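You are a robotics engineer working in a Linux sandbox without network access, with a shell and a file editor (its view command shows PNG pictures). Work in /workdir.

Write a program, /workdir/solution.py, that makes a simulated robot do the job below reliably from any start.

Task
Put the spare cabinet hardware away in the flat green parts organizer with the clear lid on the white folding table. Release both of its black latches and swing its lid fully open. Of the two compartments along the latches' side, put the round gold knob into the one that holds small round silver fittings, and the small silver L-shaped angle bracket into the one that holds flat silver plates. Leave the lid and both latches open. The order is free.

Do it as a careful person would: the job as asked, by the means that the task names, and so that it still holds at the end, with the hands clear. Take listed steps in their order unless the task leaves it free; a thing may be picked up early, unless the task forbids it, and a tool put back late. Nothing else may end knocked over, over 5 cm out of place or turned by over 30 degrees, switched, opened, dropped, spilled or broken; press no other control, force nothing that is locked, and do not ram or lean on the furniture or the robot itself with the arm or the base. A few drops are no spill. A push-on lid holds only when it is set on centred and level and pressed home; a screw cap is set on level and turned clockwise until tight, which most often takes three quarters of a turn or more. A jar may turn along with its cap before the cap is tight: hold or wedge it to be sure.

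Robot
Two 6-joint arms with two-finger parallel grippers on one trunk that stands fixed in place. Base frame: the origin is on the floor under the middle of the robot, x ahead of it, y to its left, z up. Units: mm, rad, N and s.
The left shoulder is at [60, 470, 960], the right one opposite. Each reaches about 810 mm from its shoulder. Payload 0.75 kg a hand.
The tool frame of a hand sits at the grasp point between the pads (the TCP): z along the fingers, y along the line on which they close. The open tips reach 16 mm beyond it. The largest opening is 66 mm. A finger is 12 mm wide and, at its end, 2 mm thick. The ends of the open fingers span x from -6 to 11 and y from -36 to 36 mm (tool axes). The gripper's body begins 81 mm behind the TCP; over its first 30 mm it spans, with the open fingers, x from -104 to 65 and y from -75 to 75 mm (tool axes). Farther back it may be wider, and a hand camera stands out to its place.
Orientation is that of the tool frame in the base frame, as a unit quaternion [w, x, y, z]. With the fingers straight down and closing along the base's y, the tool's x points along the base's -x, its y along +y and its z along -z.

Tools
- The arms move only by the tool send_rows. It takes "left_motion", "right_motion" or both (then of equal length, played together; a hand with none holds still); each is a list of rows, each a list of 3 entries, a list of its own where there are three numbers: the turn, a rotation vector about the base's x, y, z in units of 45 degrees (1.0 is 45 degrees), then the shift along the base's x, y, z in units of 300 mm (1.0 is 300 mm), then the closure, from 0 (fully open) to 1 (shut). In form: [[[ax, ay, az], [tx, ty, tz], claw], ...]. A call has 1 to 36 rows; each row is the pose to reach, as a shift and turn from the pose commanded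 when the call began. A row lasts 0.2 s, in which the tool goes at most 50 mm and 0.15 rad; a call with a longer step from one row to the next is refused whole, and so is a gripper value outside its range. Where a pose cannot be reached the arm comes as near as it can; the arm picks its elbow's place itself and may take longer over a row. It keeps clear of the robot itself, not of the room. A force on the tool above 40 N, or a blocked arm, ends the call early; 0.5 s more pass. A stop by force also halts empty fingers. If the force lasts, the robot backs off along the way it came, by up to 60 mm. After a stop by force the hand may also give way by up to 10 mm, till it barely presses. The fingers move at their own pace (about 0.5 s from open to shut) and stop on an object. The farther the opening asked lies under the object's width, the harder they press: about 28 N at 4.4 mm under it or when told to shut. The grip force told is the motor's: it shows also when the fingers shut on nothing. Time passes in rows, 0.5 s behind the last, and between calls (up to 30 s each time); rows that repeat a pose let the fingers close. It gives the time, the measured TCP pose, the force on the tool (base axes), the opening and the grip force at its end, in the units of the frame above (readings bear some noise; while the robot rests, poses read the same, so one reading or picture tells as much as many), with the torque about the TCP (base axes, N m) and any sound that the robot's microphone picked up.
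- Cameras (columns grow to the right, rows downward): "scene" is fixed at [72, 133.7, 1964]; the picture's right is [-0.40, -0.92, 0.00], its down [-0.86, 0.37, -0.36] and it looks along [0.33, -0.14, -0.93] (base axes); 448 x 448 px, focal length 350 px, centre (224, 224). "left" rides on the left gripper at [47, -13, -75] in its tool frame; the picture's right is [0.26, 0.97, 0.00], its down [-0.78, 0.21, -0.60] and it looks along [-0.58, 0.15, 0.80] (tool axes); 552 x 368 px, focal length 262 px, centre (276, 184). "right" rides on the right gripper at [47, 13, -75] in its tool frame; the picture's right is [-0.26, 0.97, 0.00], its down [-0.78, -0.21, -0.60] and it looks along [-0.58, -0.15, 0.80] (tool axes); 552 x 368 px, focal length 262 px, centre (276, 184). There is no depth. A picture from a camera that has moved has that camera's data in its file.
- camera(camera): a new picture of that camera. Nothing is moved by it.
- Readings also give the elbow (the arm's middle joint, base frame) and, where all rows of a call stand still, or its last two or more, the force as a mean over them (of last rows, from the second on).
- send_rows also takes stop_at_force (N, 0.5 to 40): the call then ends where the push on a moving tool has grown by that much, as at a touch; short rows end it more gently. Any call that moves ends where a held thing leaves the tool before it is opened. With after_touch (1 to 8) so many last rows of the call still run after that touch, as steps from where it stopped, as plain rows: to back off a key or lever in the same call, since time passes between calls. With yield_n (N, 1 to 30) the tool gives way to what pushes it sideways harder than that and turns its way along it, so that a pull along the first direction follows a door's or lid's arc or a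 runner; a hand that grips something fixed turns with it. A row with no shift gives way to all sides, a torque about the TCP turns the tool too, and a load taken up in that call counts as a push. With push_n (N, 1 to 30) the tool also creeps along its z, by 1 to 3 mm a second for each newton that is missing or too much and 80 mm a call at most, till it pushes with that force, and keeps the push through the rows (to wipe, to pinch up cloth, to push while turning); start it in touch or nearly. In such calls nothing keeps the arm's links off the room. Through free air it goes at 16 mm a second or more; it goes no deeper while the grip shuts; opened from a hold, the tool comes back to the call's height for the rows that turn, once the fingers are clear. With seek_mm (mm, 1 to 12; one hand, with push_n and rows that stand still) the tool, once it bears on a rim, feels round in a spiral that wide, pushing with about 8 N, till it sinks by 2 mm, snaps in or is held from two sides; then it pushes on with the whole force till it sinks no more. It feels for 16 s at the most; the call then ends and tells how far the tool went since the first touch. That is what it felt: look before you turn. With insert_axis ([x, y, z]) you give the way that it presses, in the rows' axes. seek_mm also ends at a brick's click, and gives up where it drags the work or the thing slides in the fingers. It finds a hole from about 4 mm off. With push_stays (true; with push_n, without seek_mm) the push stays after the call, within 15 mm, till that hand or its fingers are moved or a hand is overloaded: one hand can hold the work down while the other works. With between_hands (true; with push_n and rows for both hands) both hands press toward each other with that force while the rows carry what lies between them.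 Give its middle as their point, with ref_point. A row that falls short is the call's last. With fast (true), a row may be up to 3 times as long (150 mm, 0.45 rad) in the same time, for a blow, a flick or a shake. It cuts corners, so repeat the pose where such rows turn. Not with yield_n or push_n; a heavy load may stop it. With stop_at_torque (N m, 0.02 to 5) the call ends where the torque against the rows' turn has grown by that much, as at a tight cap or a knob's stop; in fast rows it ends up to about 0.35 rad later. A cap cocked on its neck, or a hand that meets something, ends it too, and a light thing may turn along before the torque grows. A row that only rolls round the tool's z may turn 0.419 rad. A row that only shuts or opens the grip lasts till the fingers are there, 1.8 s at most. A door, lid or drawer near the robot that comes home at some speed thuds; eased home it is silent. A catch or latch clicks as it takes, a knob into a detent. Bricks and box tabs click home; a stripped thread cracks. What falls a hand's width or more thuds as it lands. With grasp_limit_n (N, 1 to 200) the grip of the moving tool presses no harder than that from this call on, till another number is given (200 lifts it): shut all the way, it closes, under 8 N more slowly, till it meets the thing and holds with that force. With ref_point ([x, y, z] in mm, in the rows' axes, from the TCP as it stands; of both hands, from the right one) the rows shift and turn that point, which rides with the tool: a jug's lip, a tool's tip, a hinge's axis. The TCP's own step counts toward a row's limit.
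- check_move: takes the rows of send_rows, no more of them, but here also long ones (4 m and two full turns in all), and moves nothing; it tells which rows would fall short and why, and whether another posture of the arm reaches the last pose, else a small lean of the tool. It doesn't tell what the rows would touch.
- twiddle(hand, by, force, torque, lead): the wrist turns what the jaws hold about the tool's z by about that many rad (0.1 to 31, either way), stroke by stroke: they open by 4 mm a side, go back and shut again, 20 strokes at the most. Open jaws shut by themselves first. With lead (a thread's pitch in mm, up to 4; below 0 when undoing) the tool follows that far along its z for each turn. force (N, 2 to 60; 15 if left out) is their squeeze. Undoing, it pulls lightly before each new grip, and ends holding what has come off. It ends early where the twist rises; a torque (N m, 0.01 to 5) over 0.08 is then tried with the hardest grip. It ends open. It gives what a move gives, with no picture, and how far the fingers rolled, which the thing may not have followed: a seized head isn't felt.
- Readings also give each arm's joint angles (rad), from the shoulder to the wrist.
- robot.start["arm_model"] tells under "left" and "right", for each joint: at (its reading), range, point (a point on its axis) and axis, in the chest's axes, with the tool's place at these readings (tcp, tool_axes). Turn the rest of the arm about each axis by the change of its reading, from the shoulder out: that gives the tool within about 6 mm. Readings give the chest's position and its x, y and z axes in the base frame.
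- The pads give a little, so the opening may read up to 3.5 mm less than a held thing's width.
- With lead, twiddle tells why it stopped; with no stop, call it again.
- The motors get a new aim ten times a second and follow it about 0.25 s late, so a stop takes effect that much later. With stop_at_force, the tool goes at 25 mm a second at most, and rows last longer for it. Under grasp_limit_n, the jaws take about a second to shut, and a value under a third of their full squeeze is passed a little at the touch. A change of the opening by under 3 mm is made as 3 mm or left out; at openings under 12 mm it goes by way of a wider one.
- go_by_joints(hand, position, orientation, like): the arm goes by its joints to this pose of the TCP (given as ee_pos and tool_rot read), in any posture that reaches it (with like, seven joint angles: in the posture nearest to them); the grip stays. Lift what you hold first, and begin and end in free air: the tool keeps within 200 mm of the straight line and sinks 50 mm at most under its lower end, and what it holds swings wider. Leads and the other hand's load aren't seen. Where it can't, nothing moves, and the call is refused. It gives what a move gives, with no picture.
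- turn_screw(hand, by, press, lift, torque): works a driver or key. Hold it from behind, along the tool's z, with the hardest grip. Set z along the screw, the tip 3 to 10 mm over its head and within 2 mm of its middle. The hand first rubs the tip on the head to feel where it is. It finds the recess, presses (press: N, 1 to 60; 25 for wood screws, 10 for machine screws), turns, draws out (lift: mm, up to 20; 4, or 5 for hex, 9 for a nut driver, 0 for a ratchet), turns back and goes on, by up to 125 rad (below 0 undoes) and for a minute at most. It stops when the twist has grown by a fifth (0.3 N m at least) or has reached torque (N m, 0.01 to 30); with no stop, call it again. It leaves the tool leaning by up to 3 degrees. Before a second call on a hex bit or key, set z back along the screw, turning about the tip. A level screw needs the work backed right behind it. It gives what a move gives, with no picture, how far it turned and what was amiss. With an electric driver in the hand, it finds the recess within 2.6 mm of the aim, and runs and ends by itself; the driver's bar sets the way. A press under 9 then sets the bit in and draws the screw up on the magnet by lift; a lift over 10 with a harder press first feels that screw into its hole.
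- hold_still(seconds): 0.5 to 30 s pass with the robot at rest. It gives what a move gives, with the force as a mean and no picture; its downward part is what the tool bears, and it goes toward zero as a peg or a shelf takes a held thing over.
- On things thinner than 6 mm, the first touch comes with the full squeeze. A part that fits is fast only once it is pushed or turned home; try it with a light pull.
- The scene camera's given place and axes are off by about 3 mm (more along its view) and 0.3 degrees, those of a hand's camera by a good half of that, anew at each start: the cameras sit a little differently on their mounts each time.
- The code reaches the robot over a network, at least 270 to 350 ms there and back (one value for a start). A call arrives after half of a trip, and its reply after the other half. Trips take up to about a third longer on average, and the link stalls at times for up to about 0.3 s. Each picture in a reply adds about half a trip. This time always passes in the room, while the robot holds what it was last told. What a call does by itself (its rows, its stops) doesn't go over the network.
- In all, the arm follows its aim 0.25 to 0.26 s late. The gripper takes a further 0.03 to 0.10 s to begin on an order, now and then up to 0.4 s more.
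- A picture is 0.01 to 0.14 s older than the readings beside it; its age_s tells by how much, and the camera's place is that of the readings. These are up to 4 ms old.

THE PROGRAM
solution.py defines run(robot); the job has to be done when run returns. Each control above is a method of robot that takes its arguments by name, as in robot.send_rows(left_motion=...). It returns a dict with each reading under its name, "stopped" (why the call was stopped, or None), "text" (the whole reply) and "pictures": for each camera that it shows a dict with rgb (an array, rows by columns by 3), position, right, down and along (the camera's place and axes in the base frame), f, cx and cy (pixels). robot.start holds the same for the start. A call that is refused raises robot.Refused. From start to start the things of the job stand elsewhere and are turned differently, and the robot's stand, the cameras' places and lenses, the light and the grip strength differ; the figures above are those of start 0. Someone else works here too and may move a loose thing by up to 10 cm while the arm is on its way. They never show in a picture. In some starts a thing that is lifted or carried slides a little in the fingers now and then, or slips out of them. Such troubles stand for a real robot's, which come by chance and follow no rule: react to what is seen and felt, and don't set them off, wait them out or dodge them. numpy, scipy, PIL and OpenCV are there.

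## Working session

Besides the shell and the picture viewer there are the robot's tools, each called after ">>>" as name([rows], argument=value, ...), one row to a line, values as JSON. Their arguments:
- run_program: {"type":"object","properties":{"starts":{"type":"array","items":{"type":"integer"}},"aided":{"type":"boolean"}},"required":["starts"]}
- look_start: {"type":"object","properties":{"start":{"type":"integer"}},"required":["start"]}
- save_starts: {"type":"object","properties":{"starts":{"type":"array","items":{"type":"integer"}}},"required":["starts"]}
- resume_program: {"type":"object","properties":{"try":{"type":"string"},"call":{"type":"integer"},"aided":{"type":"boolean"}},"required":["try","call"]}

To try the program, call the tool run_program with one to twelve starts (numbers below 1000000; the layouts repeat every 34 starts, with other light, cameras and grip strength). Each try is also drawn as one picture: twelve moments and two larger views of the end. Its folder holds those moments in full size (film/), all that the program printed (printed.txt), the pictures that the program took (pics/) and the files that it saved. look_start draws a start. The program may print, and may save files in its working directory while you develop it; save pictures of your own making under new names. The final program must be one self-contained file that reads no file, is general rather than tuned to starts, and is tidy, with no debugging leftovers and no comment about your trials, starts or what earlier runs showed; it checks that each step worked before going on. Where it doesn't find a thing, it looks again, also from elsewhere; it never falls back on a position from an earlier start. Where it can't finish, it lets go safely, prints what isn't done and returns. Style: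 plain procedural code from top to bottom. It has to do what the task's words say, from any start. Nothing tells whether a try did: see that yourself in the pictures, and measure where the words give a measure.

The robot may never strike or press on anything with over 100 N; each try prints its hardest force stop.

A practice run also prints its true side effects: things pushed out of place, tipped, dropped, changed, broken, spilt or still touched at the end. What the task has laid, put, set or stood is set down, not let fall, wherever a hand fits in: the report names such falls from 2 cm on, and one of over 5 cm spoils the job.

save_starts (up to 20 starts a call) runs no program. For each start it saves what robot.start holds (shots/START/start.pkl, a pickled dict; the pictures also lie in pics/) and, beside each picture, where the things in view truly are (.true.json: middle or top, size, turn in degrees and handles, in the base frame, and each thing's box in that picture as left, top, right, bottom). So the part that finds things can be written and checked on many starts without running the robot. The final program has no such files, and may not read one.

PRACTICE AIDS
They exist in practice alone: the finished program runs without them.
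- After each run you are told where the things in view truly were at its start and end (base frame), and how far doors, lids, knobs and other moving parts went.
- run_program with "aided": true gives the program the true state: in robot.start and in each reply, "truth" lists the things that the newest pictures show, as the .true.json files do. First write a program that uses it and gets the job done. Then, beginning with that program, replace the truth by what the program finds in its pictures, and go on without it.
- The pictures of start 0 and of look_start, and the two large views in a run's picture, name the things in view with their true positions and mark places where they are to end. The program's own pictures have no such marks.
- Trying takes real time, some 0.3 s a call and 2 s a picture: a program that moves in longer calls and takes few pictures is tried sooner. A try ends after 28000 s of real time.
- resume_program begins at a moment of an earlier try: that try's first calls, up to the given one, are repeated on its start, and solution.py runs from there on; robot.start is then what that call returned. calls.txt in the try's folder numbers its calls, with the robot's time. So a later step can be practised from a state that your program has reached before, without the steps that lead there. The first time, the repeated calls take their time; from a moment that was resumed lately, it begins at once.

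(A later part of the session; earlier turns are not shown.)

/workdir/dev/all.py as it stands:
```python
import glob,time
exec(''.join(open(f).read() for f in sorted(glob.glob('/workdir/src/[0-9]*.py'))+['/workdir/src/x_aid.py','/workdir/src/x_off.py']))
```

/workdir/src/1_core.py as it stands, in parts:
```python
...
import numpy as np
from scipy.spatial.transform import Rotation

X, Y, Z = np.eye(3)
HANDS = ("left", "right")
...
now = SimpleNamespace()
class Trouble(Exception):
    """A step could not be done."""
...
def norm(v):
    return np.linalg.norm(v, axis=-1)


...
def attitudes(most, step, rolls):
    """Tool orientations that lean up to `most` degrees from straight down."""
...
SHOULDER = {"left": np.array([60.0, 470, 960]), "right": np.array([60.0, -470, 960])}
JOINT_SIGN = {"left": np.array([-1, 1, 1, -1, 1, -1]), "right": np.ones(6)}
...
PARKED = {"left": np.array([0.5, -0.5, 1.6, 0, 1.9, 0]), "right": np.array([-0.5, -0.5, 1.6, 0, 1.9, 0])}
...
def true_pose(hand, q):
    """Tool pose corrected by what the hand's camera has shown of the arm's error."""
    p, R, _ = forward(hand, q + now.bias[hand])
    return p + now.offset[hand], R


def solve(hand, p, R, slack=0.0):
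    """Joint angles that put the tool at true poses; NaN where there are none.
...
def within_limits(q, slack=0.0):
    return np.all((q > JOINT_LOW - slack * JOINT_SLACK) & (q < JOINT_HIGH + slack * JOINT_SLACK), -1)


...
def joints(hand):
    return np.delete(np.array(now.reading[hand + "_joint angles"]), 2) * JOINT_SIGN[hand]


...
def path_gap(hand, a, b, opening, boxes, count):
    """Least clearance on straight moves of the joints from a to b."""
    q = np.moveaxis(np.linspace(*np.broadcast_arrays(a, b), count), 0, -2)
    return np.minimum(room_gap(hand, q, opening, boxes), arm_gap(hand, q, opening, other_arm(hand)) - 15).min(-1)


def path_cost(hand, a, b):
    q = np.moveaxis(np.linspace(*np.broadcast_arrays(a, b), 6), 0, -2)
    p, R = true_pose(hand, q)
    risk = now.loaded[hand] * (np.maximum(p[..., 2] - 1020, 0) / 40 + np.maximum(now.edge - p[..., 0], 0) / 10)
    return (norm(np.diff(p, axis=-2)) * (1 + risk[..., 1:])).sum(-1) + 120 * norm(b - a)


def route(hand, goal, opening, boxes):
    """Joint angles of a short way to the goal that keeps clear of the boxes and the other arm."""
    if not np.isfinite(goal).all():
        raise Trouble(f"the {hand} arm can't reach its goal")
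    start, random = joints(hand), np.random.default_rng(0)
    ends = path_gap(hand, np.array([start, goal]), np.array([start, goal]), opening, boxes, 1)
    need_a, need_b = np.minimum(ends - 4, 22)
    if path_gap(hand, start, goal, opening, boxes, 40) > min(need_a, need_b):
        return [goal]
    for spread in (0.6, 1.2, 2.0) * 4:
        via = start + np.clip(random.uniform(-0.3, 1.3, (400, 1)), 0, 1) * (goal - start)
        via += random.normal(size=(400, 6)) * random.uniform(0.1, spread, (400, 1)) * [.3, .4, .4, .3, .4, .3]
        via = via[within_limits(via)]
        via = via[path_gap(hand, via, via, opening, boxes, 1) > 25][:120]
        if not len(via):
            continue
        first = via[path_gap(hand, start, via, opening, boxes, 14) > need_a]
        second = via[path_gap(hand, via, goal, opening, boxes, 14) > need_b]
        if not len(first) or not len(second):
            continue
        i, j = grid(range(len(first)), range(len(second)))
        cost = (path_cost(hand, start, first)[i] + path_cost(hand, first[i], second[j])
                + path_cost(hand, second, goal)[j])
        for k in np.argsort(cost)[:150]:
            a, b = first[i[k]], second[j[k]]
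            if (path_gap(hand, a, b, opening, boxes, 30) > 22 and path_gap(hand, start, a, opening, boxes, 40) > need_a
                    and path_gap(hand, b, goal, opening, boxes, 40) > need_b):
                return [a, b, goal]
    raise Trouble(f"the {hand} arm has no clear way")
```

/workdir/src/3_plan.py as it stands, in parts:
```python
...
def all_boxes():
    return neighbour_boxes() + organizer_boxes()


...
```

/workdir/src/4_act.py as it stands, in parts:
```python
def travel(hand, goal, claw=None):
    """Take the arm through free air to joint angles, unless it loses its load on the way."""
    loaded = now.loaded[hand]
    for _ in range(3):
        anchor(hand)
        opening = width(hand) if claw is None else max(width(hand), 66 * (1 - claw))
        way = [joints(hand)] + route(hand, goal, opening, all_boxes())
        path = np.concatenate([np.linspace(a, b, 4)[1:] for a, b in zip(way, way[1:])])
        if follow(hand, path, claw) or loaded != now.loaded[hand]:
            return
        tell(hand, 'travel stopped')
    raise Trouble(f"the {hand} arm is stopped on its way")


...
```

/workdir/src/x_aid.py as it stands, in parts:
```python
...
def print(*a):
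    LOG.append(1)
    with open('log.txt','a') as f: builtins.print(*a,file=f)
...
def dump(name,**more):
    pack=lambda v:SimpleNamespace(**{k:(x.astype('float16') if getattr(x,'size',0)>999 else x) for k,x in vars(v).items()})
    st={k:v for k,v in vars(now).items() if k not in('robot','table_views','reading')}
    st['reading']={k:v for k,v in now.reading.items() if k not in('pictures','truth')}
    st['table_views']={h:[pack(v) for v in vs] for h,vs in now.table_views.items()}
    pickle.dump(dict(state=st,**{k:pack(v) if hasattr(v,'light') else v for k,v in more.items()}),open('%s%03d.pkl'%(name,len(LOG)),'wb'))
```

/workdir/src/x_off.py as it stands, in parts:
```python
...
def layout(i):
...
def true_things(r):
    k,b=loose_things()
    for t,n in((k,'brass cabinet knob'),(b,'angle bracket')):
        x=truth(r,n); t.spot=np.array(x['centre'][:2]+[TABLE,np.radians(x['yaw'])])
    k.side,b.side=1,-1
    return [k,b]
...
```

```bash
cd /workdir; cat src/2_see.py
```

```text
# ---------------------------------------------------------------- pictures

def mount(hand):
    """Place and axes of a hand's camera in its tool frame."""
    picture = now.robot.start["pictures"][hand]
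    p = np.array(now.robot.start[hand + "_ee_pos"])
    R = Rotation.from_quat(np.roll(now.robot.start[hand + "_tool_rot"], -1)).as_matrix()
    return R.T @ (picture["position"] - p), R.T @ camera_axes(picture)


def camera_axes(picture):
    return Rotation.from_matrix(np.column_stack([picture[k] for k in ("right", "down", "along")])).as_matrix()


def view_of(camera, picture):
    """A picture with its camera, the pixels that no arm covers, and its tints against the white table."""
    arms = {hand: body(hand, joints(hand), width(hand)) for hand in HANDS}
    if camera == "scene":
        eye, axes = np.array(picture["position"]), camera_axes(picture)
    else:
        (p, R), (place, axes) = pose(camera), mount(camera)
        eye, axes = p + R @ place, R @ axes
        arms[camera] = arms[camera][0][:FINGERS], arms[camera][1][:FINGERS] - 8
    logs = np.log(picture["rgb"].astype(np.float32) + 20)
    view = SimpleNamespace(eye=eye, axes=axes, f=picture["f"], size=np.array(logs.shape[1::-1]),
                           centre=np.array([picture["cx"], picture["cy"]]) - 0.5)
    pixels = np.stack(np.meshgrid(*(np.arange(1.5, n, 4) for n in view.size)), -1)
    centres, radii = (np.concatenate(part) for part in zip(*arms.values()))
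    along = rays(view, pixels) @ (centres - eye).T
    clear = ~np.any((norm(centres - eye) ** 2 - along ** 2 < (radii + 10) ** 2) & (along > 0), -1)
    view.clear = cv2.resize(clear.astype(np.float32), view.size.tolist())
    on_table = clear & np.all(np.abs(on_level(view, pixels, TABLE)[..., :2] - [480, 0]) < [200, 500], -1)
    colours = sample(logs, pixels[on_table if on_table.sum() > 200 else clear])
    level, unclipped = np.percentile(colours.mean(-1), 85), colours[colours.max(-1) < np.log(270)]
    white = np.median(unclipped[unclipped.mean(-1) >= min(level - 0.17, np.percentile(unclipped.mean(-1), 95))], 0)
    logs -= white - white.mean() + level
    logs[picture["rgb"].min(-1) > 249] = 0
    view.light, view.warm = logs.mean(-1), logs[..., 0] - logs[..., 2]
    view.green = logs[..., 1] - (logs[..., 0] + logs[..., 2]) / 2
    return view


def look(camera):
    return view_of(camera, now.robot.camera(camera=camera)["pictures"][camera])


def project(view, points):
    local = (points - view.eye) @ view.axes
    return view.centre + view.f * local[..., :2] / np.maximum(local[..., 2:], 1)


def rays(view, pixels):
    flat = (np.asarray(pixels, float) - view.centre) / view.f
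    return unit(np.concatenate([flat, np.ones_like(flat[..., :1])], -1) @ view.axes.T)


def on_level(view, pixels, z):
    ray = rays(view, pixels)
    return view.eye + ray * (z - view.eye[2]) / np.minimum(ray[..., 2:], -1e-3)


def sample(image, pixels):
    flat = np.clip(pixels.reshape(-1, 2), -5, 5000).astype(np.float32)
    padded = np.resize(flat, (len(flat) // 1000 + 1, 1000, 2))
    values = cv2.remap(image, padded, None, cv2.INTER_LINEAR, borderMode=cv2.BORDER_REPLICATE)
    return values.reshape((-1,) + image.shape[2:])[:len(flat)].reshape(pixels.shape[:-1] + image.shape[2:])


def in_sight(view, points):
    """Whether points are in the picture and not behind an arm."""
    pixels = project(view, points)
    return np.all((pixels > 2) & (pixels < view.size - 3), -1) & (sample(view.clear, pixels) > 0.5)


def ray_depths(view, pixels, boxes):
    """How far the pixels' rays go to each of the boxes; inf where they miss."""
    ray, depths = rays(view, pixels), []
    for centre, axes, half, _ in boxes:
        ends = (np.array([-half, half])[:, None] - (view.eye - centre) @ axes) / (ray @ axes + 1e-12)
        near, far = ends.min(0).max(-1), ends.max(0).min(-1)
        depths.append(np.where((near < far) & (far > 0), near, np.inf))
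    return np.stack(depths, -1)


# ---------------------------------------------------------------- finding things by colour and shape

# For light, green and warm: the tint rises from nothing to full, stays, and falls off again.
TINTS = {
    "case": [(-1.1, -0.8, -0.3, -0.15), (0.008, 0.025, 0.09, 0.14), (-0.14, -0.08, 0.06, 0.12)],
    "cup": [(-9, -8, -0.5, -0.3), (0.05, 0.1, 0.3, 0.4), (-0.25, -0.15, 0.15, 0.25)],
    "brown": [(-1.6, -1.2, -0.2, 0), (-0.16, -0.12, -0.035, -0.015), (0.1, 0.2, 0.5, 0.6)],
    "black": [(-9, -8, -0.8, -0.55), (-0.15, -0.08, 0.05, 0.1), (-0.3, -0.2, 0.1, 0.2)],
    "gold": [(-9, -8, 8, 9), (0.05, 0.1, 0.3, 0.4), (0.15, 0.4, 8, 9)],
    "steel": [(-1.2, -0.8, 8, 9), (-0.06, -0.03, 0.015, 0.03), (-0.3, -0.2, -0.06, -0.025)],
    "white": [(-0.45, -0.3, 8, 9), (-0.04, -0.025, 0.02, 0.03), (-0.07, -0.04, 0.08, 0.14)]}


def tint(view, name):
    """How much each pixel looks like the named colour, from 0 to 1."""
    channels = view.light, cv2.GaussianBlur(view.green, (0, 0), 0.9), cv2.GaussianBlur(view.warm, (0, 0), 0.9)
    return np.prod([np.interp(c, steps, [0, 1, 1, 0]) for c, steps in zip(channels, TINTS[name])], 0).astype(np.float32)


def block(low, high):
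    return np.stack(grid(*zip(low, high)), -1).astype(float)


def drum(axis, middle, radius, half):
    """Corner points of a cylinder along a coordinate axis (0, 1 or 2)."""
    angle, end = grid(np.arange(12) * np.pi / 6, [-half, half])
    return np.roll(np.stack([end, radius * np.cos(angle), radius * np.sin(angle)], -1), axis, -1) + middle


def placed(points, spot):
    """Points of a thing that stands at spot (x, y, z, yaw)."""
    return points @ turn(Z, spot[3]).T + spot[:3]


def match(view, layers, shape, spot):
    """Area in square mm that speaks for the shape at the spot, less the area that speaks against it."""
    parts = [project(view, placed(points, spot)) for _, _, points in shape]
    low = np.maximum(np.floor(np.concatenate(parts).min(0)), 0).astype(int)
    high = np.minimum(np.ceil(np.concatenate(parts).max(0)) + 1, view.size).astype(int)
    if np.any(high <= low):
        return 0.0
    labels = np.zeros((high - low)[::-1], np.uint8)
    for k, pixels in enumerate(parts):
        cv2.fillConvexPoly(labels, cv2.convexHull(np.int32(8 * (pixels - low))), k + 1, shift=3)
    total = np.take_along_axis(layers[:, low[1]:high[1], low[0]:high[0]], labels[None], 0).sum()
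    return total * (norm(placed(shape[-1][2], spot).mean(0) - view.eye) / view.f) ** 2


def locate(views, shape, allowed, turns=12, peaks=5, level=TABLE):
    """Best spot for a shape, and its match.

    A shape lists convex parts (tint, weight, corners), painted in this order. The first one
    is a halo in which the thing's main tint counts against it.
    """
    name, extent = shape[0][0], np.ptp(shape[0][2][:, :2], axis=0).min()
    spots, fields = [], []
    for view in views:
        tints = {part[0]: tint(view, part[0]) for part in shape}
        layers = [weight * (tints[part] - (0.35 if weight > 0 else 0)) for part, weight, _ in shape]
        fields.append(np.stack([0 * view.clear] + layers) * view.clear)
        x, y = np.meshgrid(np.arange(200, 720, 4.0), np.arange(-720, 720, 4.0))
        points = np.stack([x, y, 0 * x + level + shape[-1][2][:, 2].mean()], -1)
        seen = sample(tints[name], project(view, points)) * in_sight(view, points) * allowed(points)
        heat = cv2.GaussianBlur(seen, (0, 0), extent / 24) - 0.7 * cv2.GaussianBlur(seen, (0, 0), extent / 8)
        for _ in range(peaks):
            here = points.reshape(-1, 3)[heat.argmax()]
            spots += [[here[0], here[1], level, 2 * np.pi * k / turns] for k in range(turns)]
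            heat[norm(points - here) < extent / 2] = -1

    def value(spot):
        if not allowed(spot[:3]):
            return -1e6
        return sum(match(view, layers, shape, spot) for view, layers in zip(views, fields))

    found = [(value(spot), spot) for spot in np.array(spots)]
    for keep, scale in ((48, 1), (16, 0.5), (8, 0.25), (4, 0.1), (2, 0.04)):
        found = sorted(found, key=lambda pair: -pair[0])[:keep]
        steps = scale * np.diag([extent / 7, extent / 7, 0, 0.3])[[0, 1, 3]]
        for step in np.tile(np.vstack([steps, -steps]), (3, 1)):
            found = [max(pair, (value(pair[1] + step), pair[1] + step), key=lambda pair: pair[0]) for pair in found]
    return max(found, key=lambda pair: pair[0])[::-1]


ORGANIZER = [("case", -0.7, block([-185, -145, 0], [185, 145, 95])), ("case", 1, block([-158, -118, 0], [158, 118, 95]))]
DRIVER = [("brown", -0.3, block([-75, -50, 185], [75, 50, 197])), ("black", 0.5, block([-50, -37, 0], [60, 37, 40])),
          ("brown", 0.5, block([-42, -30, 45], [52, 30, 56])), ("brown", 0, block([-25, -17, 56], [30, 17, 165])),
          ("black", 1, drum(0, [-56, 0, 191], 29, 8)), ("brown", -1, drum(0, [50, 0, 191], 28, 14)),
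          ("brown", 1, drum(0, [-6, 0, 191], 31, 41))]
CUP = [("cup", -0.5, block([-70, -70, 0], [70, 70, 110])),
       ("cup", 1, np.concatenate([block([-42, -42, 0], [42, 42, 0]), block([-52, -52, 110], [52, 52, 110])]))]
KNOB = [("gold", -1, drum(2, [0, 0, 14], 32, 14)), ("gold", -0.2, drum(2, [0, 0, 14], 20, 14)),
        ("gold", 1, drum(2, [0, 0, 3], 10, 3)), ("gold", 1, drum(2, [0, 0, 21], 15, 5))]
BRACKET = [("steel", -0.7, block([-32, -27, 0], [32, 27, 40])), ("steel", 1, block([-20, -15, 0], [20, 15, 2])),
           ("black", 4, drum(2, [10, -7, 2], 2.2, 0)), ("black", 4, drum(2, [10, 7, 2], 2.2, 0)),
           ("steel", 1, block([-20, -15, 0], [-18, 15, 40]))]


# ---------------------------------------------------------------- fitting the organizer to edges

BLACK, TAB, CASE, RIDGE = range(4)


def box_edges(shape, spacing, inset=0.0):
    """Points along the edges of a box, and the edges' directions."""
    centre, axes, half, _ = shape
    points, ways = [], []
    for k in range(2 if inset else 3):
        reach = half[k] - max(inset, min(1.5, half[k]))
        along, a, b = grid(np.linspace(-reach, reach, int(2 * reach / spacing) + 1), [-1, 1], [-1, 1])
        local = np.roll(np.stack([along, a * half[(k + 1) % 3], b * half[(k + 2) % 3]], -1), k, -1)
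        points.append(centre + local @ axes.T)
        ways.append(np.tile(axes[:, k], (len(along), 1)))
    return np.concatenate(points), np.concatenate(ways)


def outline(view, parts, ridges=()):
    """Visible points on the outlines of (kind, box) parts and on ridge lines, with outward image normals."""
    found = [box_edges(shape, 7, 28) if kind == CASE else box_edges(shape, 3) for kind, shape in parts]
    found += [(np.linspace(a, b, 36), np.tile(unit(b - a), (36, 1))) for a, b in ridges]
    kinds = np.array([kind for kind, _ in parts] + [RIDGE] * len(ridges))
    kind = np.repeat(kinds, [len(points) for points, _ in found])
    points, ways = (np.concatenate(part) for part in zip(*found))
    pixels = project(view, points)
    normal = unit(project(view, points + ways) - pixels + 1e-9)[:, ::-1] * [1, -1]
    boxes = [shape for _, shape in parts]
    seen = []
    for sign in (-1, 1):
        depths = ray_depths(view, pixels + 0.5 * sign * normal, boxes)
        seen.append(np.where(np.isfinite(depths.min(-1)), kinds[depths.argmin(-1)], -1))
    inner, outer = seen[0] == kind, seen[1] == kind
    keep = ((inner != outer) | (kind == RIDGE)) & in_sight(view, points)
    keep &= ray_depths(view, pixels, boxes).min(-1) > norm(points - view.eye) - 3
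    normal[outer] *= -1
    return SimpleNamespace(points=points[keep], normal=normal[keep], kind=kind[keep])


def contrast(view, marks, pixels, blur):
    """How well the picture shows each mark's edge at pixels (..., mark, 2); about 1 for a clear one."""
    channels = {BLACK: -view.light / 0.35, TAB: view.green / 0.035, CASE: view.green / 0.025,
                RIDGE: (view.light + 3 * view.green) / 0.12}
    value = np.zeros(pixels.shape[:-1], np.float32)
    for kind in np.unique(marks.kind):
        image, mine = cv2.GaussianBlur(channels[kind], (0, 0), blur), marks.kind == kind
        here, step = pixels[..., mine, :], (0.6 + 1.3 * blur) * marks.normal[mine]
        if kind == RIDGE:
            step = step + 2 * view.f / norm(marks.points[mine] - view.eye)[:, None] * marks.normal[mine]
            value[..., mine] = sample(image, here) - np.maximum(sample(image, here - step), sample(image, here + step))
        else:
            value[..., mine] = sample(image, here - step) - sample(image, here + step)
    return value


def support(view, marks, points, blur=1.0):
    """Mean edge support for the marks when they lie at points (..., mark, 3)."""
    pixels = project(view, points)
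    inside = np.all((pixels > 0) & (pixels < view.size - 1), -1)
    return (np.clip(contrast(view, marks, pixels, blur), -0.3, 1) * inside).sum(-1) / max(len(marks.kind), 10)


def moved(points, pivot, motion):
    """Points turned about the pivot by motion[:3] and shifted by motion[3:]; motions may be stacked."""
    R = Rotation.from_rotvec(motion[..., :3]).as_matrix()
    return (points - pivot) @ inverse(R) + (pivot + motion[..., None, 3:])


def displaced(view, pivot, motion):
    """The view from which the model looks as it would after the motion."""
    R = Rotation.from_rotvec(motion[:3]).as_matrix()
    other = SimpleNamespace(**vars(view))
    other.eye, other.axes = pivot + R.T @ (view.eye - pivot - motion[3:]), R.T @ view.axes
    return other


def refine(view, model, pivot, motions, shares):
    """Pull the model onto the nearest edges. Returns the motions' shares and their edge support."""
    for span in (6.0, 3.5, 2.0, 2.0):
        marks = outline(displaced(view, pivot, shares @ motions), *model)
        if len(marks.kind) < 12:
            return shares, 0.0
        steps = np.arange(-span, span + 0.1, 0.25)
        start = project(view, moved(marks.points, pivot, shares @ motions))
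        profile = contrast(view, marks, start + steps[:, None, None] * marks.normal, 0.9)
        best = (profile * np.exp(-0.5 * (steps[:, None] / (1.5 * span)) ** 2)).argmax(0)
        trust = np.clip(profile.max(0), 0, 1) ** 2 * (np.abs(steps[best]) < span - 0.1)
        goal = start + steps[best, None] * marks.normal
        for _ in range(5):
            trial = shares @ motions + np.vstack([np.zeros(6), 1e-3 * motions])
            miss = ((project(view, moved(marks.points, pivot, trial)) - goal) * marks.normal).sum(-1)
            slope = (miss[1:] - miss[0]) / 1e-3
            weight = 0.3 * trust / (1 + (miss[0] / (0.3 * span)) ** 2) ** 2
            shares = shares - np.linalg.solve((slope * weight) @ slope.T + np.eye(len(shares)),
                                              (slope * weight) @ miss[0] + shares)
    return shares, support(view, marks, moved(marks.points, pivot, shares @ motions))


def align(view, model, pivot, motions):
    """Shares of some likely motions about the pivot that lay the model on the picture's edges."""
    marks, count = outline(view, *model), len(motions)
    if len(marks.kind) < 12:
        return np.zeros(count), 0.0
    every = len(marks.kind) // 150 + 1
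    marks = SimpleNamespace(**{name: value[::every] for name, value in vars(marks).items()})
    random = np.random.default_rng(0)
    tries = random.normal(size=(6000, count)) * random.uniform(0.4, 1.5, (6000, 1))
    tries = tries @ motions @ np.linalg.pinv(motions)
    for blur, jitter in ((4.0, 0.25), (2.5, 0.12), (1.5, 0)):
        value = support(view, marks, moved(marks.points, pivot, tries @ motions), blur) - 0.002 * norm(tries) ** 2
        tries = tries[np.argsort(-value)[:60]]
        if jitter:
            tries = np.concatenate([tries, np.repeat(tries, 40, 0) + jitter * random.normal(size=(2400, count))])
    return max((refine(view, model, pivot, motions, tries[k]) for k in (0, 3, 12)), key=lambda fit: fit[1])
```

```bash
cd /workdir; python - <<'E'
import re
s=open('src/1_core.py').read()
i=s.index('def route(')
s=s[:i]+'''def shortest_way(hand, nodes, neighbours, opening, boxes):
    """The cheapest clear way from the first of some postures to the second over the others, or None."""
    need = np.minimum(path_gap(hand, nodes, nodes, opening, boxes, 1) - 4, 22)
    apart = norm((nodes[:, None] - nodes) * [3, 3, 2, 1, 1, 0.5])
    near = np.argsort(np.argsort(apart)) <= neighbours
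    near[:2] = True
    i, j = np.nonzero(np.triu(near | near.T, 1))
    cost, clear = np.zeros(near.shape), np.zeros(near.shape, bool)
    cost[i, j] = path_cost(hand, nodes[i], nodes[j]) + 20 + 15 * (44 - need[i] - need[j])
    while True:
        following, way = dijkstra(cost, False, 1, True)[1], [0]
        if following[0] < 0:
            return None
        while way[-1] != 1:
            way.append(following[way[-1]])
        legs = np.sort([way[:-1], way[1:]], 0)
        for a, b in legs.T[~clear[tuple(legs)]]:
            gap = path_gap(hand, nodes[a], nodes[b], opening, boxes, int(12 * apart[a, b]) + 4)
            clear[a, b] = gap > min(need[a], need[b])
            cost[a, b] *= clear[a, b]
        if clear[tuple(legs)].all():
            return nodes[way]


def route(hand, goal, opening, boxes):
    """Joint angles of a short way to the goal that keeps clear of the boxes and the other arm."""
    if not np.isfinite(goal).all():
        raise Trouble(f"the {hand} arm can't reach its goal")
    ends, random = np.array([joints(hand), goal]), np.random.default_rng(0)
    for count, spread, least in ((0, 0, 26), (250, 0.9, 26), (350, 1.8, 26), (500, 2.5, 26), (500, 1.5, 16), (700, 3, 16)):
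        via = ends[0] + np.clip(random.uniform(-0.3, 1.3, (4 * count + 1, 1)), 0, 1) * (ends[1] - ends[0])
        via += random.normal(size=via.shape) * random.uniform(0, spread, (len(via), 1)) * [.3, .4, .4, .3, .4, .3]
        via = np.vstack([PARKED[hand], via[within_limits(via)]])
        via = via[path_gap(hand, via, via, opening, boxes, 1) > least][:count]
        way = shortest_way(hand, np.vstack([ends, via]), 8, opening, boxes)
        if way is not None:
            return shortest_way(hand, np.vstack([ends, way[1:-1]]), len(way), opening, boxes)
    dump('route', hand=hand, goal=goal, opening=opening, boxes=boxes)
    raise Trouble(f"the {hand} arm has no clear way")
'''
s=s.replace("from scipy.spatial.transform import Rotation\n","from scipy.sparse.csgraph import dijkstra\nfrom scipy.spatial.transform import Rotation\n")
open('src/1_core.py','w').write(s)
s=open('src/4_act.py').read()
s=s.replace("way = [joints(hand)] + route(hand, goal, opening, all_boxes())","way = route(hand, goal, opening, all_boxes())")
open('src/4_act.py','w').write(s)
E
cat > dev/r1.py <<'E'
exec(open('/workdir/dev/all.py').read())
import sys
def setq(hand,q): now.reading=dict(now.reading); now.reading[hand+'_joint angles']=np.insert(q*JOINT_SIGN[hand],2,0).tolist()
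for i in map(int,sys.argv[1:]):
    r=layout(i); now.things=true_things(r); now.latch={-1:60,1:60}
    for h in HANDS: setq(h,PARKED[h])
    for lid in (0,105):
      now.lid=lid
      for h in HANDS:
        rg=np.random.default_rng(i); goals=[]
        while len(goals)<5:
            R=attitudes(40,10,12); R=R[rg.integers(len(R))]
            p=np.array([rg.uniform(now.edge+30,600),SHOULDER[h][1]+rg.uniform(-600,600),rg.uniform(950,1050)])
            q=solve(h,p,R); now.loaded[h]=True
            if np.isfinite(q[0]) and path_gap(h,q,q,30,all_boxes(),1)>8: goals.append(q)
        out=[]
        for a,b in zip(goals,goals[1:]):
            setq(h,a); t=time.time()
            try: w=route(h,b,30,all_boxes()); p=true_pose(h,np.concatenate([np.linspace(x,y,9) for x,y in zip(w,w[1:])]))[0]; out.append('%d/%.0f/%.0f/%.1fs'%(len(w),p[:,2].max(),norm(np.diff(p,axis=0)).sum()/norm(p[-1]-p[0])*100,time.time()-t))
            except Trouble: out.append('FAIL %.0fs'%(time.time()-t))
        setq(h,PARKED[h]); now.loaded[h]=False
        print(i,lid,h,*out)
E
export OMP_NUM_THREADS=1; python dev/r1.py 0 7 11 & python dev/r1.py 1 22 6; wait
```

```text
1 0 left 2/1033/101/0.0s 3/1036/140/1.2s 2/1035/101/0.0s 2/969/101/0.0s
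1 0 right 2/1033/101/0.0s 2/1025/107/0.0s 2/1015/101/0.0s 2/1015/102/0.0s
1 105 left 2/1033/101/0.0s 3/1036/140/1.1s 2/1035/101/0.0s 2/969/101/0.0s
1 105 right 2/1033/101/0.0s 2/1025/107/0.0s 2/1015/101/0.0s 2/1015/102/0.0s
22 0 left 3/1002/142/0.5s 3/1000/177/0.2s 2/1032/100/0.0s 2/1032/103/0.0s
22 0 right 3/1011/125/0.3s 2/983/107/0.0s 2/1017/102/0.0s 2/1017/128/0.0s
22 105 left 3/1002/142/0.5s 3/1000/177/0.2s 2/1032/100/0.0s 2/1032/103/0.0s
22 105 right 3/1011/125/0.3s 2/983/107/0.0s 2/1017/102/0.0s 2/1017/128/0.0s
6 0 left 2/1017/101/0.0s 2/1026/100/0.0s 3/1026/119/0.9s 2/1052/116/0.0s
6 0 right 2/1017/103/0.0s 2/1017/101/0.0s 2/1026/100/0.0s 2/1026/100/0.0s
6 105 left 2/1017/103/0.0s 2/1017/101/0.0s 2/1026/100/0.0s 3/1026/119/0.9s
6 105 right 2/1017/103/0.0s 2/1017/101/0.0s 2/1026/100/0.0s 2/1026/100/0.0s
0 0 left 2/1032/103/0.0s 2/1012/101/0.0s 2/1003/102/0.0s 2/982/100/0.0s
0 0 right 4/1123/123/1.7s 4/1109/140/1.5s 2/965/109/0.0s 2/968/101/0.0s
0 105 left 2/1032/103/0.0s 2/1012/101/0.0s 2/1003/102/0.0s 2/982/100/0.0s
0 105 right 8/1468/161/2.5s 5/1366/170/1.8s 2/965/109/0.0s 2/968/101/0.0s
7 0 left 2/973/101/0.0s 3/980/101/0.2s 2/1042/109/0.0s 3/1042/117/0.3s
7 0 right 2/995/102/0.0s 2/996/104/0.0s 2/1042/105/0.0s 2/1042/101/0.0s
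7 105 left 2/973/101/0.0s 3/980/101/0.2s 2/1042/109/0.0s 2/1042/102/0.0s
7 105 right 2/995/102/0.0s 2/996/104/0.0s 2/1042/105/0.0s 2/1042/101/0.0s
11 0 left 2/959/105/0.0s 2/987/103/0.0s 2/987/101/0.0s 2/1001/117/0.0s
11 0 right 2/987/102/0.0s 2/1048/106/0.0s 2/1048/102/0.0s 2/1030/102/0.0s
11 105 left 2/959/105/0.0s 2/987/103/0.0s 2/987/101/0.0s 2/1001/117/0.0s
11 105 right 2/987/102/0.0s 2/1048/106/0.0s 2/1048/102/0.0s 2/1030/102/0.0s
```

```bash
cd /workdir; ls runs/028_start19/pics | tail -30 | tr '\n' ' '; cat dev/pm.py; ls runs/ | tail -20 | tr '\n' ' '
```

```text
175_scene.json 175_scene.png 179_scene.json 179_scene.png 180_scene.json 180_scene.png 182_left.json 182_left.png 184_left.json 184_left.png 188_left.json 188_left.png 197_left.json 197_left.png 199_left.json 199_left.png 211_left.json 211_left.png 214_left.json 214_left.png 218_left.json 218_left.png 227_left.json 227_left.png 239_left.json 239_left.png 241_scene.json 241_scene.png 242_scene.json 242_scene.png import sys,glob,numpy as np,cv2
from PIL import Image
# pm.py cols scale run:idx,idx ...
ims=[]
for a in sys.argv[3:]:
    run,idx=a.split(':'); fs=sorted(glob.glob(f'/workdir/runs/{run}/pics/*.png'))
    for i in idx.split(','):
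        f=fs[int(i)] if i[0] in '+-' else [x for x in fs if x.split('/')[-1].startswith('%03d'%int(i))][0]
        im=np.array(Image.open(f).convert('RGB')); cv2.putText(im,run[9:]+' '+f.split('/')[-1][:-4],(5,im.shape[0]-8),0,.6,(255,255,0),2); ims.append(im)
cols=int(sys.argv[1]); s=float(sys.argv[2]); h=max(i.shape[0] for i in ims); w=max(i.shape[1] for i in ims); W=np.zeros((h*((len(ims)+cols-1)//cols),w*cols,3),'uint8')
for k,i in enumerate(ims): W[k//cols*h:k//cols*h+i.shape[0],k%cols*w:k%cols*w+i.shape[1]]=i
Image.fromarray(cv2.resize(W,None,fx=s,fy=s,interpolation=cv2.INTER_AREA)).save('/workdir/dev/m.png')
020_start25 020_start9 021_start11 021_start19 021_start25 021_start6 022_start10 022_start12 022_start25 022_start6 023_start10 023_start19 023_start25 023_start6 028_start0 028_start1 028_start11 028_start19 028_start22 028_start7 
```

```bash
cd /workdir; ls runs/023_start6/pics/*.png | tail -12 | xargs -n1 basename | tr '\n' ' '; ls runs/023_start10/pics/*.png | tail -12 | xargs -n1 basename | tr '\n' ' '; python dev/pm.py 3 0.9 028_start19:197,199,211,227,239,242
```

```text
123_scene.png 125_left.png 127_left.png 133_left.png 145_left.png 148_left.png 150_left.png 157_left.png 159_left.png 170_left.png 173_scene.png 174_scene.png 154_scene.png 156_right.png 161_right.png 171_right.png 182_right.png 184_right.png 186_right.png 195_right.png 197_right.png 209_right.png 212_scene.png 213_scene.png 
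```

View /workdir/dev/m.png

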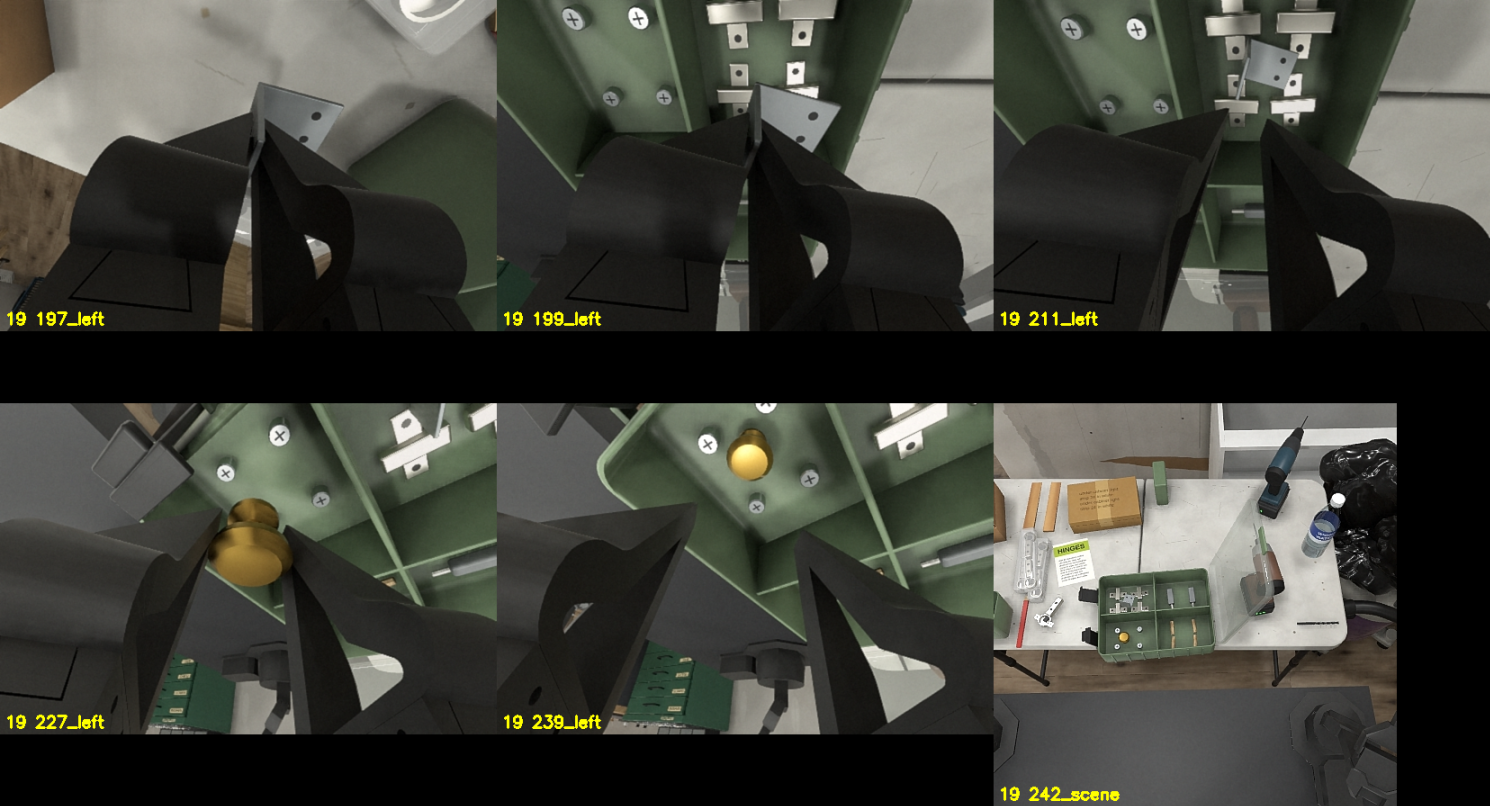

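```bash
cd /workdir; grep -vE "sight|above|angles|^(set|pressed|lean|open|to tab) |spot" runs/028_start0/log.txt | cut -c1-170 | sed -n '1,200p' | awk 'length>0' | tail -42; ls runs/028_start0 runs/028_start0/film
```

```text
    delivery bracket 15.81
    slide left [35.8 26.9  0. ] 6.01
drag right t 103.1 tip [ 99.3  30.7 973.1] F [6.6, 6.1, 13.3] w 0.0   
dragged right t 109.3 tip [134.5  69.1 973.3] F [15.4, 15.9, 18.1] w 0.0   
      TRUE left latch 0 right latch 0 lid -0 moved [37.6 32.6] 5.7
    slide left [-2.  -4.2  0. ] 0.29
    spread 1 left 5.92 8.60
      TRUE left latch 0 right latch 28 lid -0 moved [36.6 31.6] 5.7
    latch 1 30.00
    spread 1 left 4.23 8.60
flat left t 146.9 tip [193.2  63.7 961.8] F [-0.4, -1.0, -8.6] w 0.0   
      TRUE left latch 0 right latch 60 lid -0 moved [43.6 35.6] 4.6
    latch 1 60.00
    spread -1 left 16.15 25.90
      TRUE left latch 26 right latch 60 lid -0 moved [41.7 34. ] 4.0
    latch -1 25.00
    spread -1 left 13.99 25.90
flat left t 187.9 tip [196.8 -67.8 961.2] F [-0.2, 0.2, -9.3] w 0.0   
      TRUE left latch 60 right latch 60 lid -0 moved [49.4 33.7] 6.3
    latch -1 60.00
    best pose 35.18 [48.3 32.4  0. ] 6.26
    delivery knob 14.66
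    delivery bracket 11.40
    slide left [0. 0. 0.] 0.00
    lift left 3.78 ('tilt', np.int64(40)) ('roll', np.int64(-1)) ('last', np.float64(36.0))
      TRUE left latch 60 right latch 60 lid -0 moved [50.3 34.3] 6.9
pinch left t 227.3 tip [160.   -0.4 953.2] F [-11.9, 6.4, 0.1] w 59.9   
raised left t 229.3 tip [  93.9   -4.  1139.6] F [-16.2, 15.5, -13.5] w 59.8   
      TRUE left latch 60 right latch 60 lid 36 moved [45.5 32.5] 6.3
    lid angle 34.50 0.85 34.50 0.85
    swing right 28.66 ('last', 104.5) ('u', np.int64(120)) ('v', np.int64(85))
swung 103.5 right t 251.8 tip [-226.2   85.  1225.2] F [2.3, 13.7, 1.0] w 0.0   
      TRUE left latch 60 right latch 60 lid 102 moved [44.3 34.1] 6.9
    lid angle 102.51 1.00 102.01 1.00
    swing right 15.29 ('last', np.float64(106.98862219050012)) ('u', np.int64(120)) ('v', np.int64(0))
swung 106.4 right t 289.9 tip [-239.6   -0.2 1221.4] F [9.4, 15.2, 4.0] w 0.0   
      TRUE left latch 60 right latch 60 lid 102 moved [44.3 34.1] 6.9
    lid angle 102.00 1.00 102.00 1.00
    swing right 15.40 ('last', np.float64(109.98862219050012)) ('u', np.int64(120)) ('v', np.int64(0))
TROUBLE the right arm has no clear way
      TRUE left latch 60 right latch 60 lid 102 moved [44.3 34.1] 6.9
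cpu 78 t 304
runs/028_start0:
calls.txt
film
film.png
latch041.pkl
latch048.pkl
latch061.pkl
latch068.pkl
log.txt
pics
place014.pkl
printed.txt
solution.py
start.pkl

runs/028_start0/film:
00_0s.png
01_30s.png
02_55s.png
03_80s.png
04_105s.png
05_117s.png
06_147s.png
07_179s.png
08_213s.png
09_252s.png
10_289s.png
11_316s.png
```

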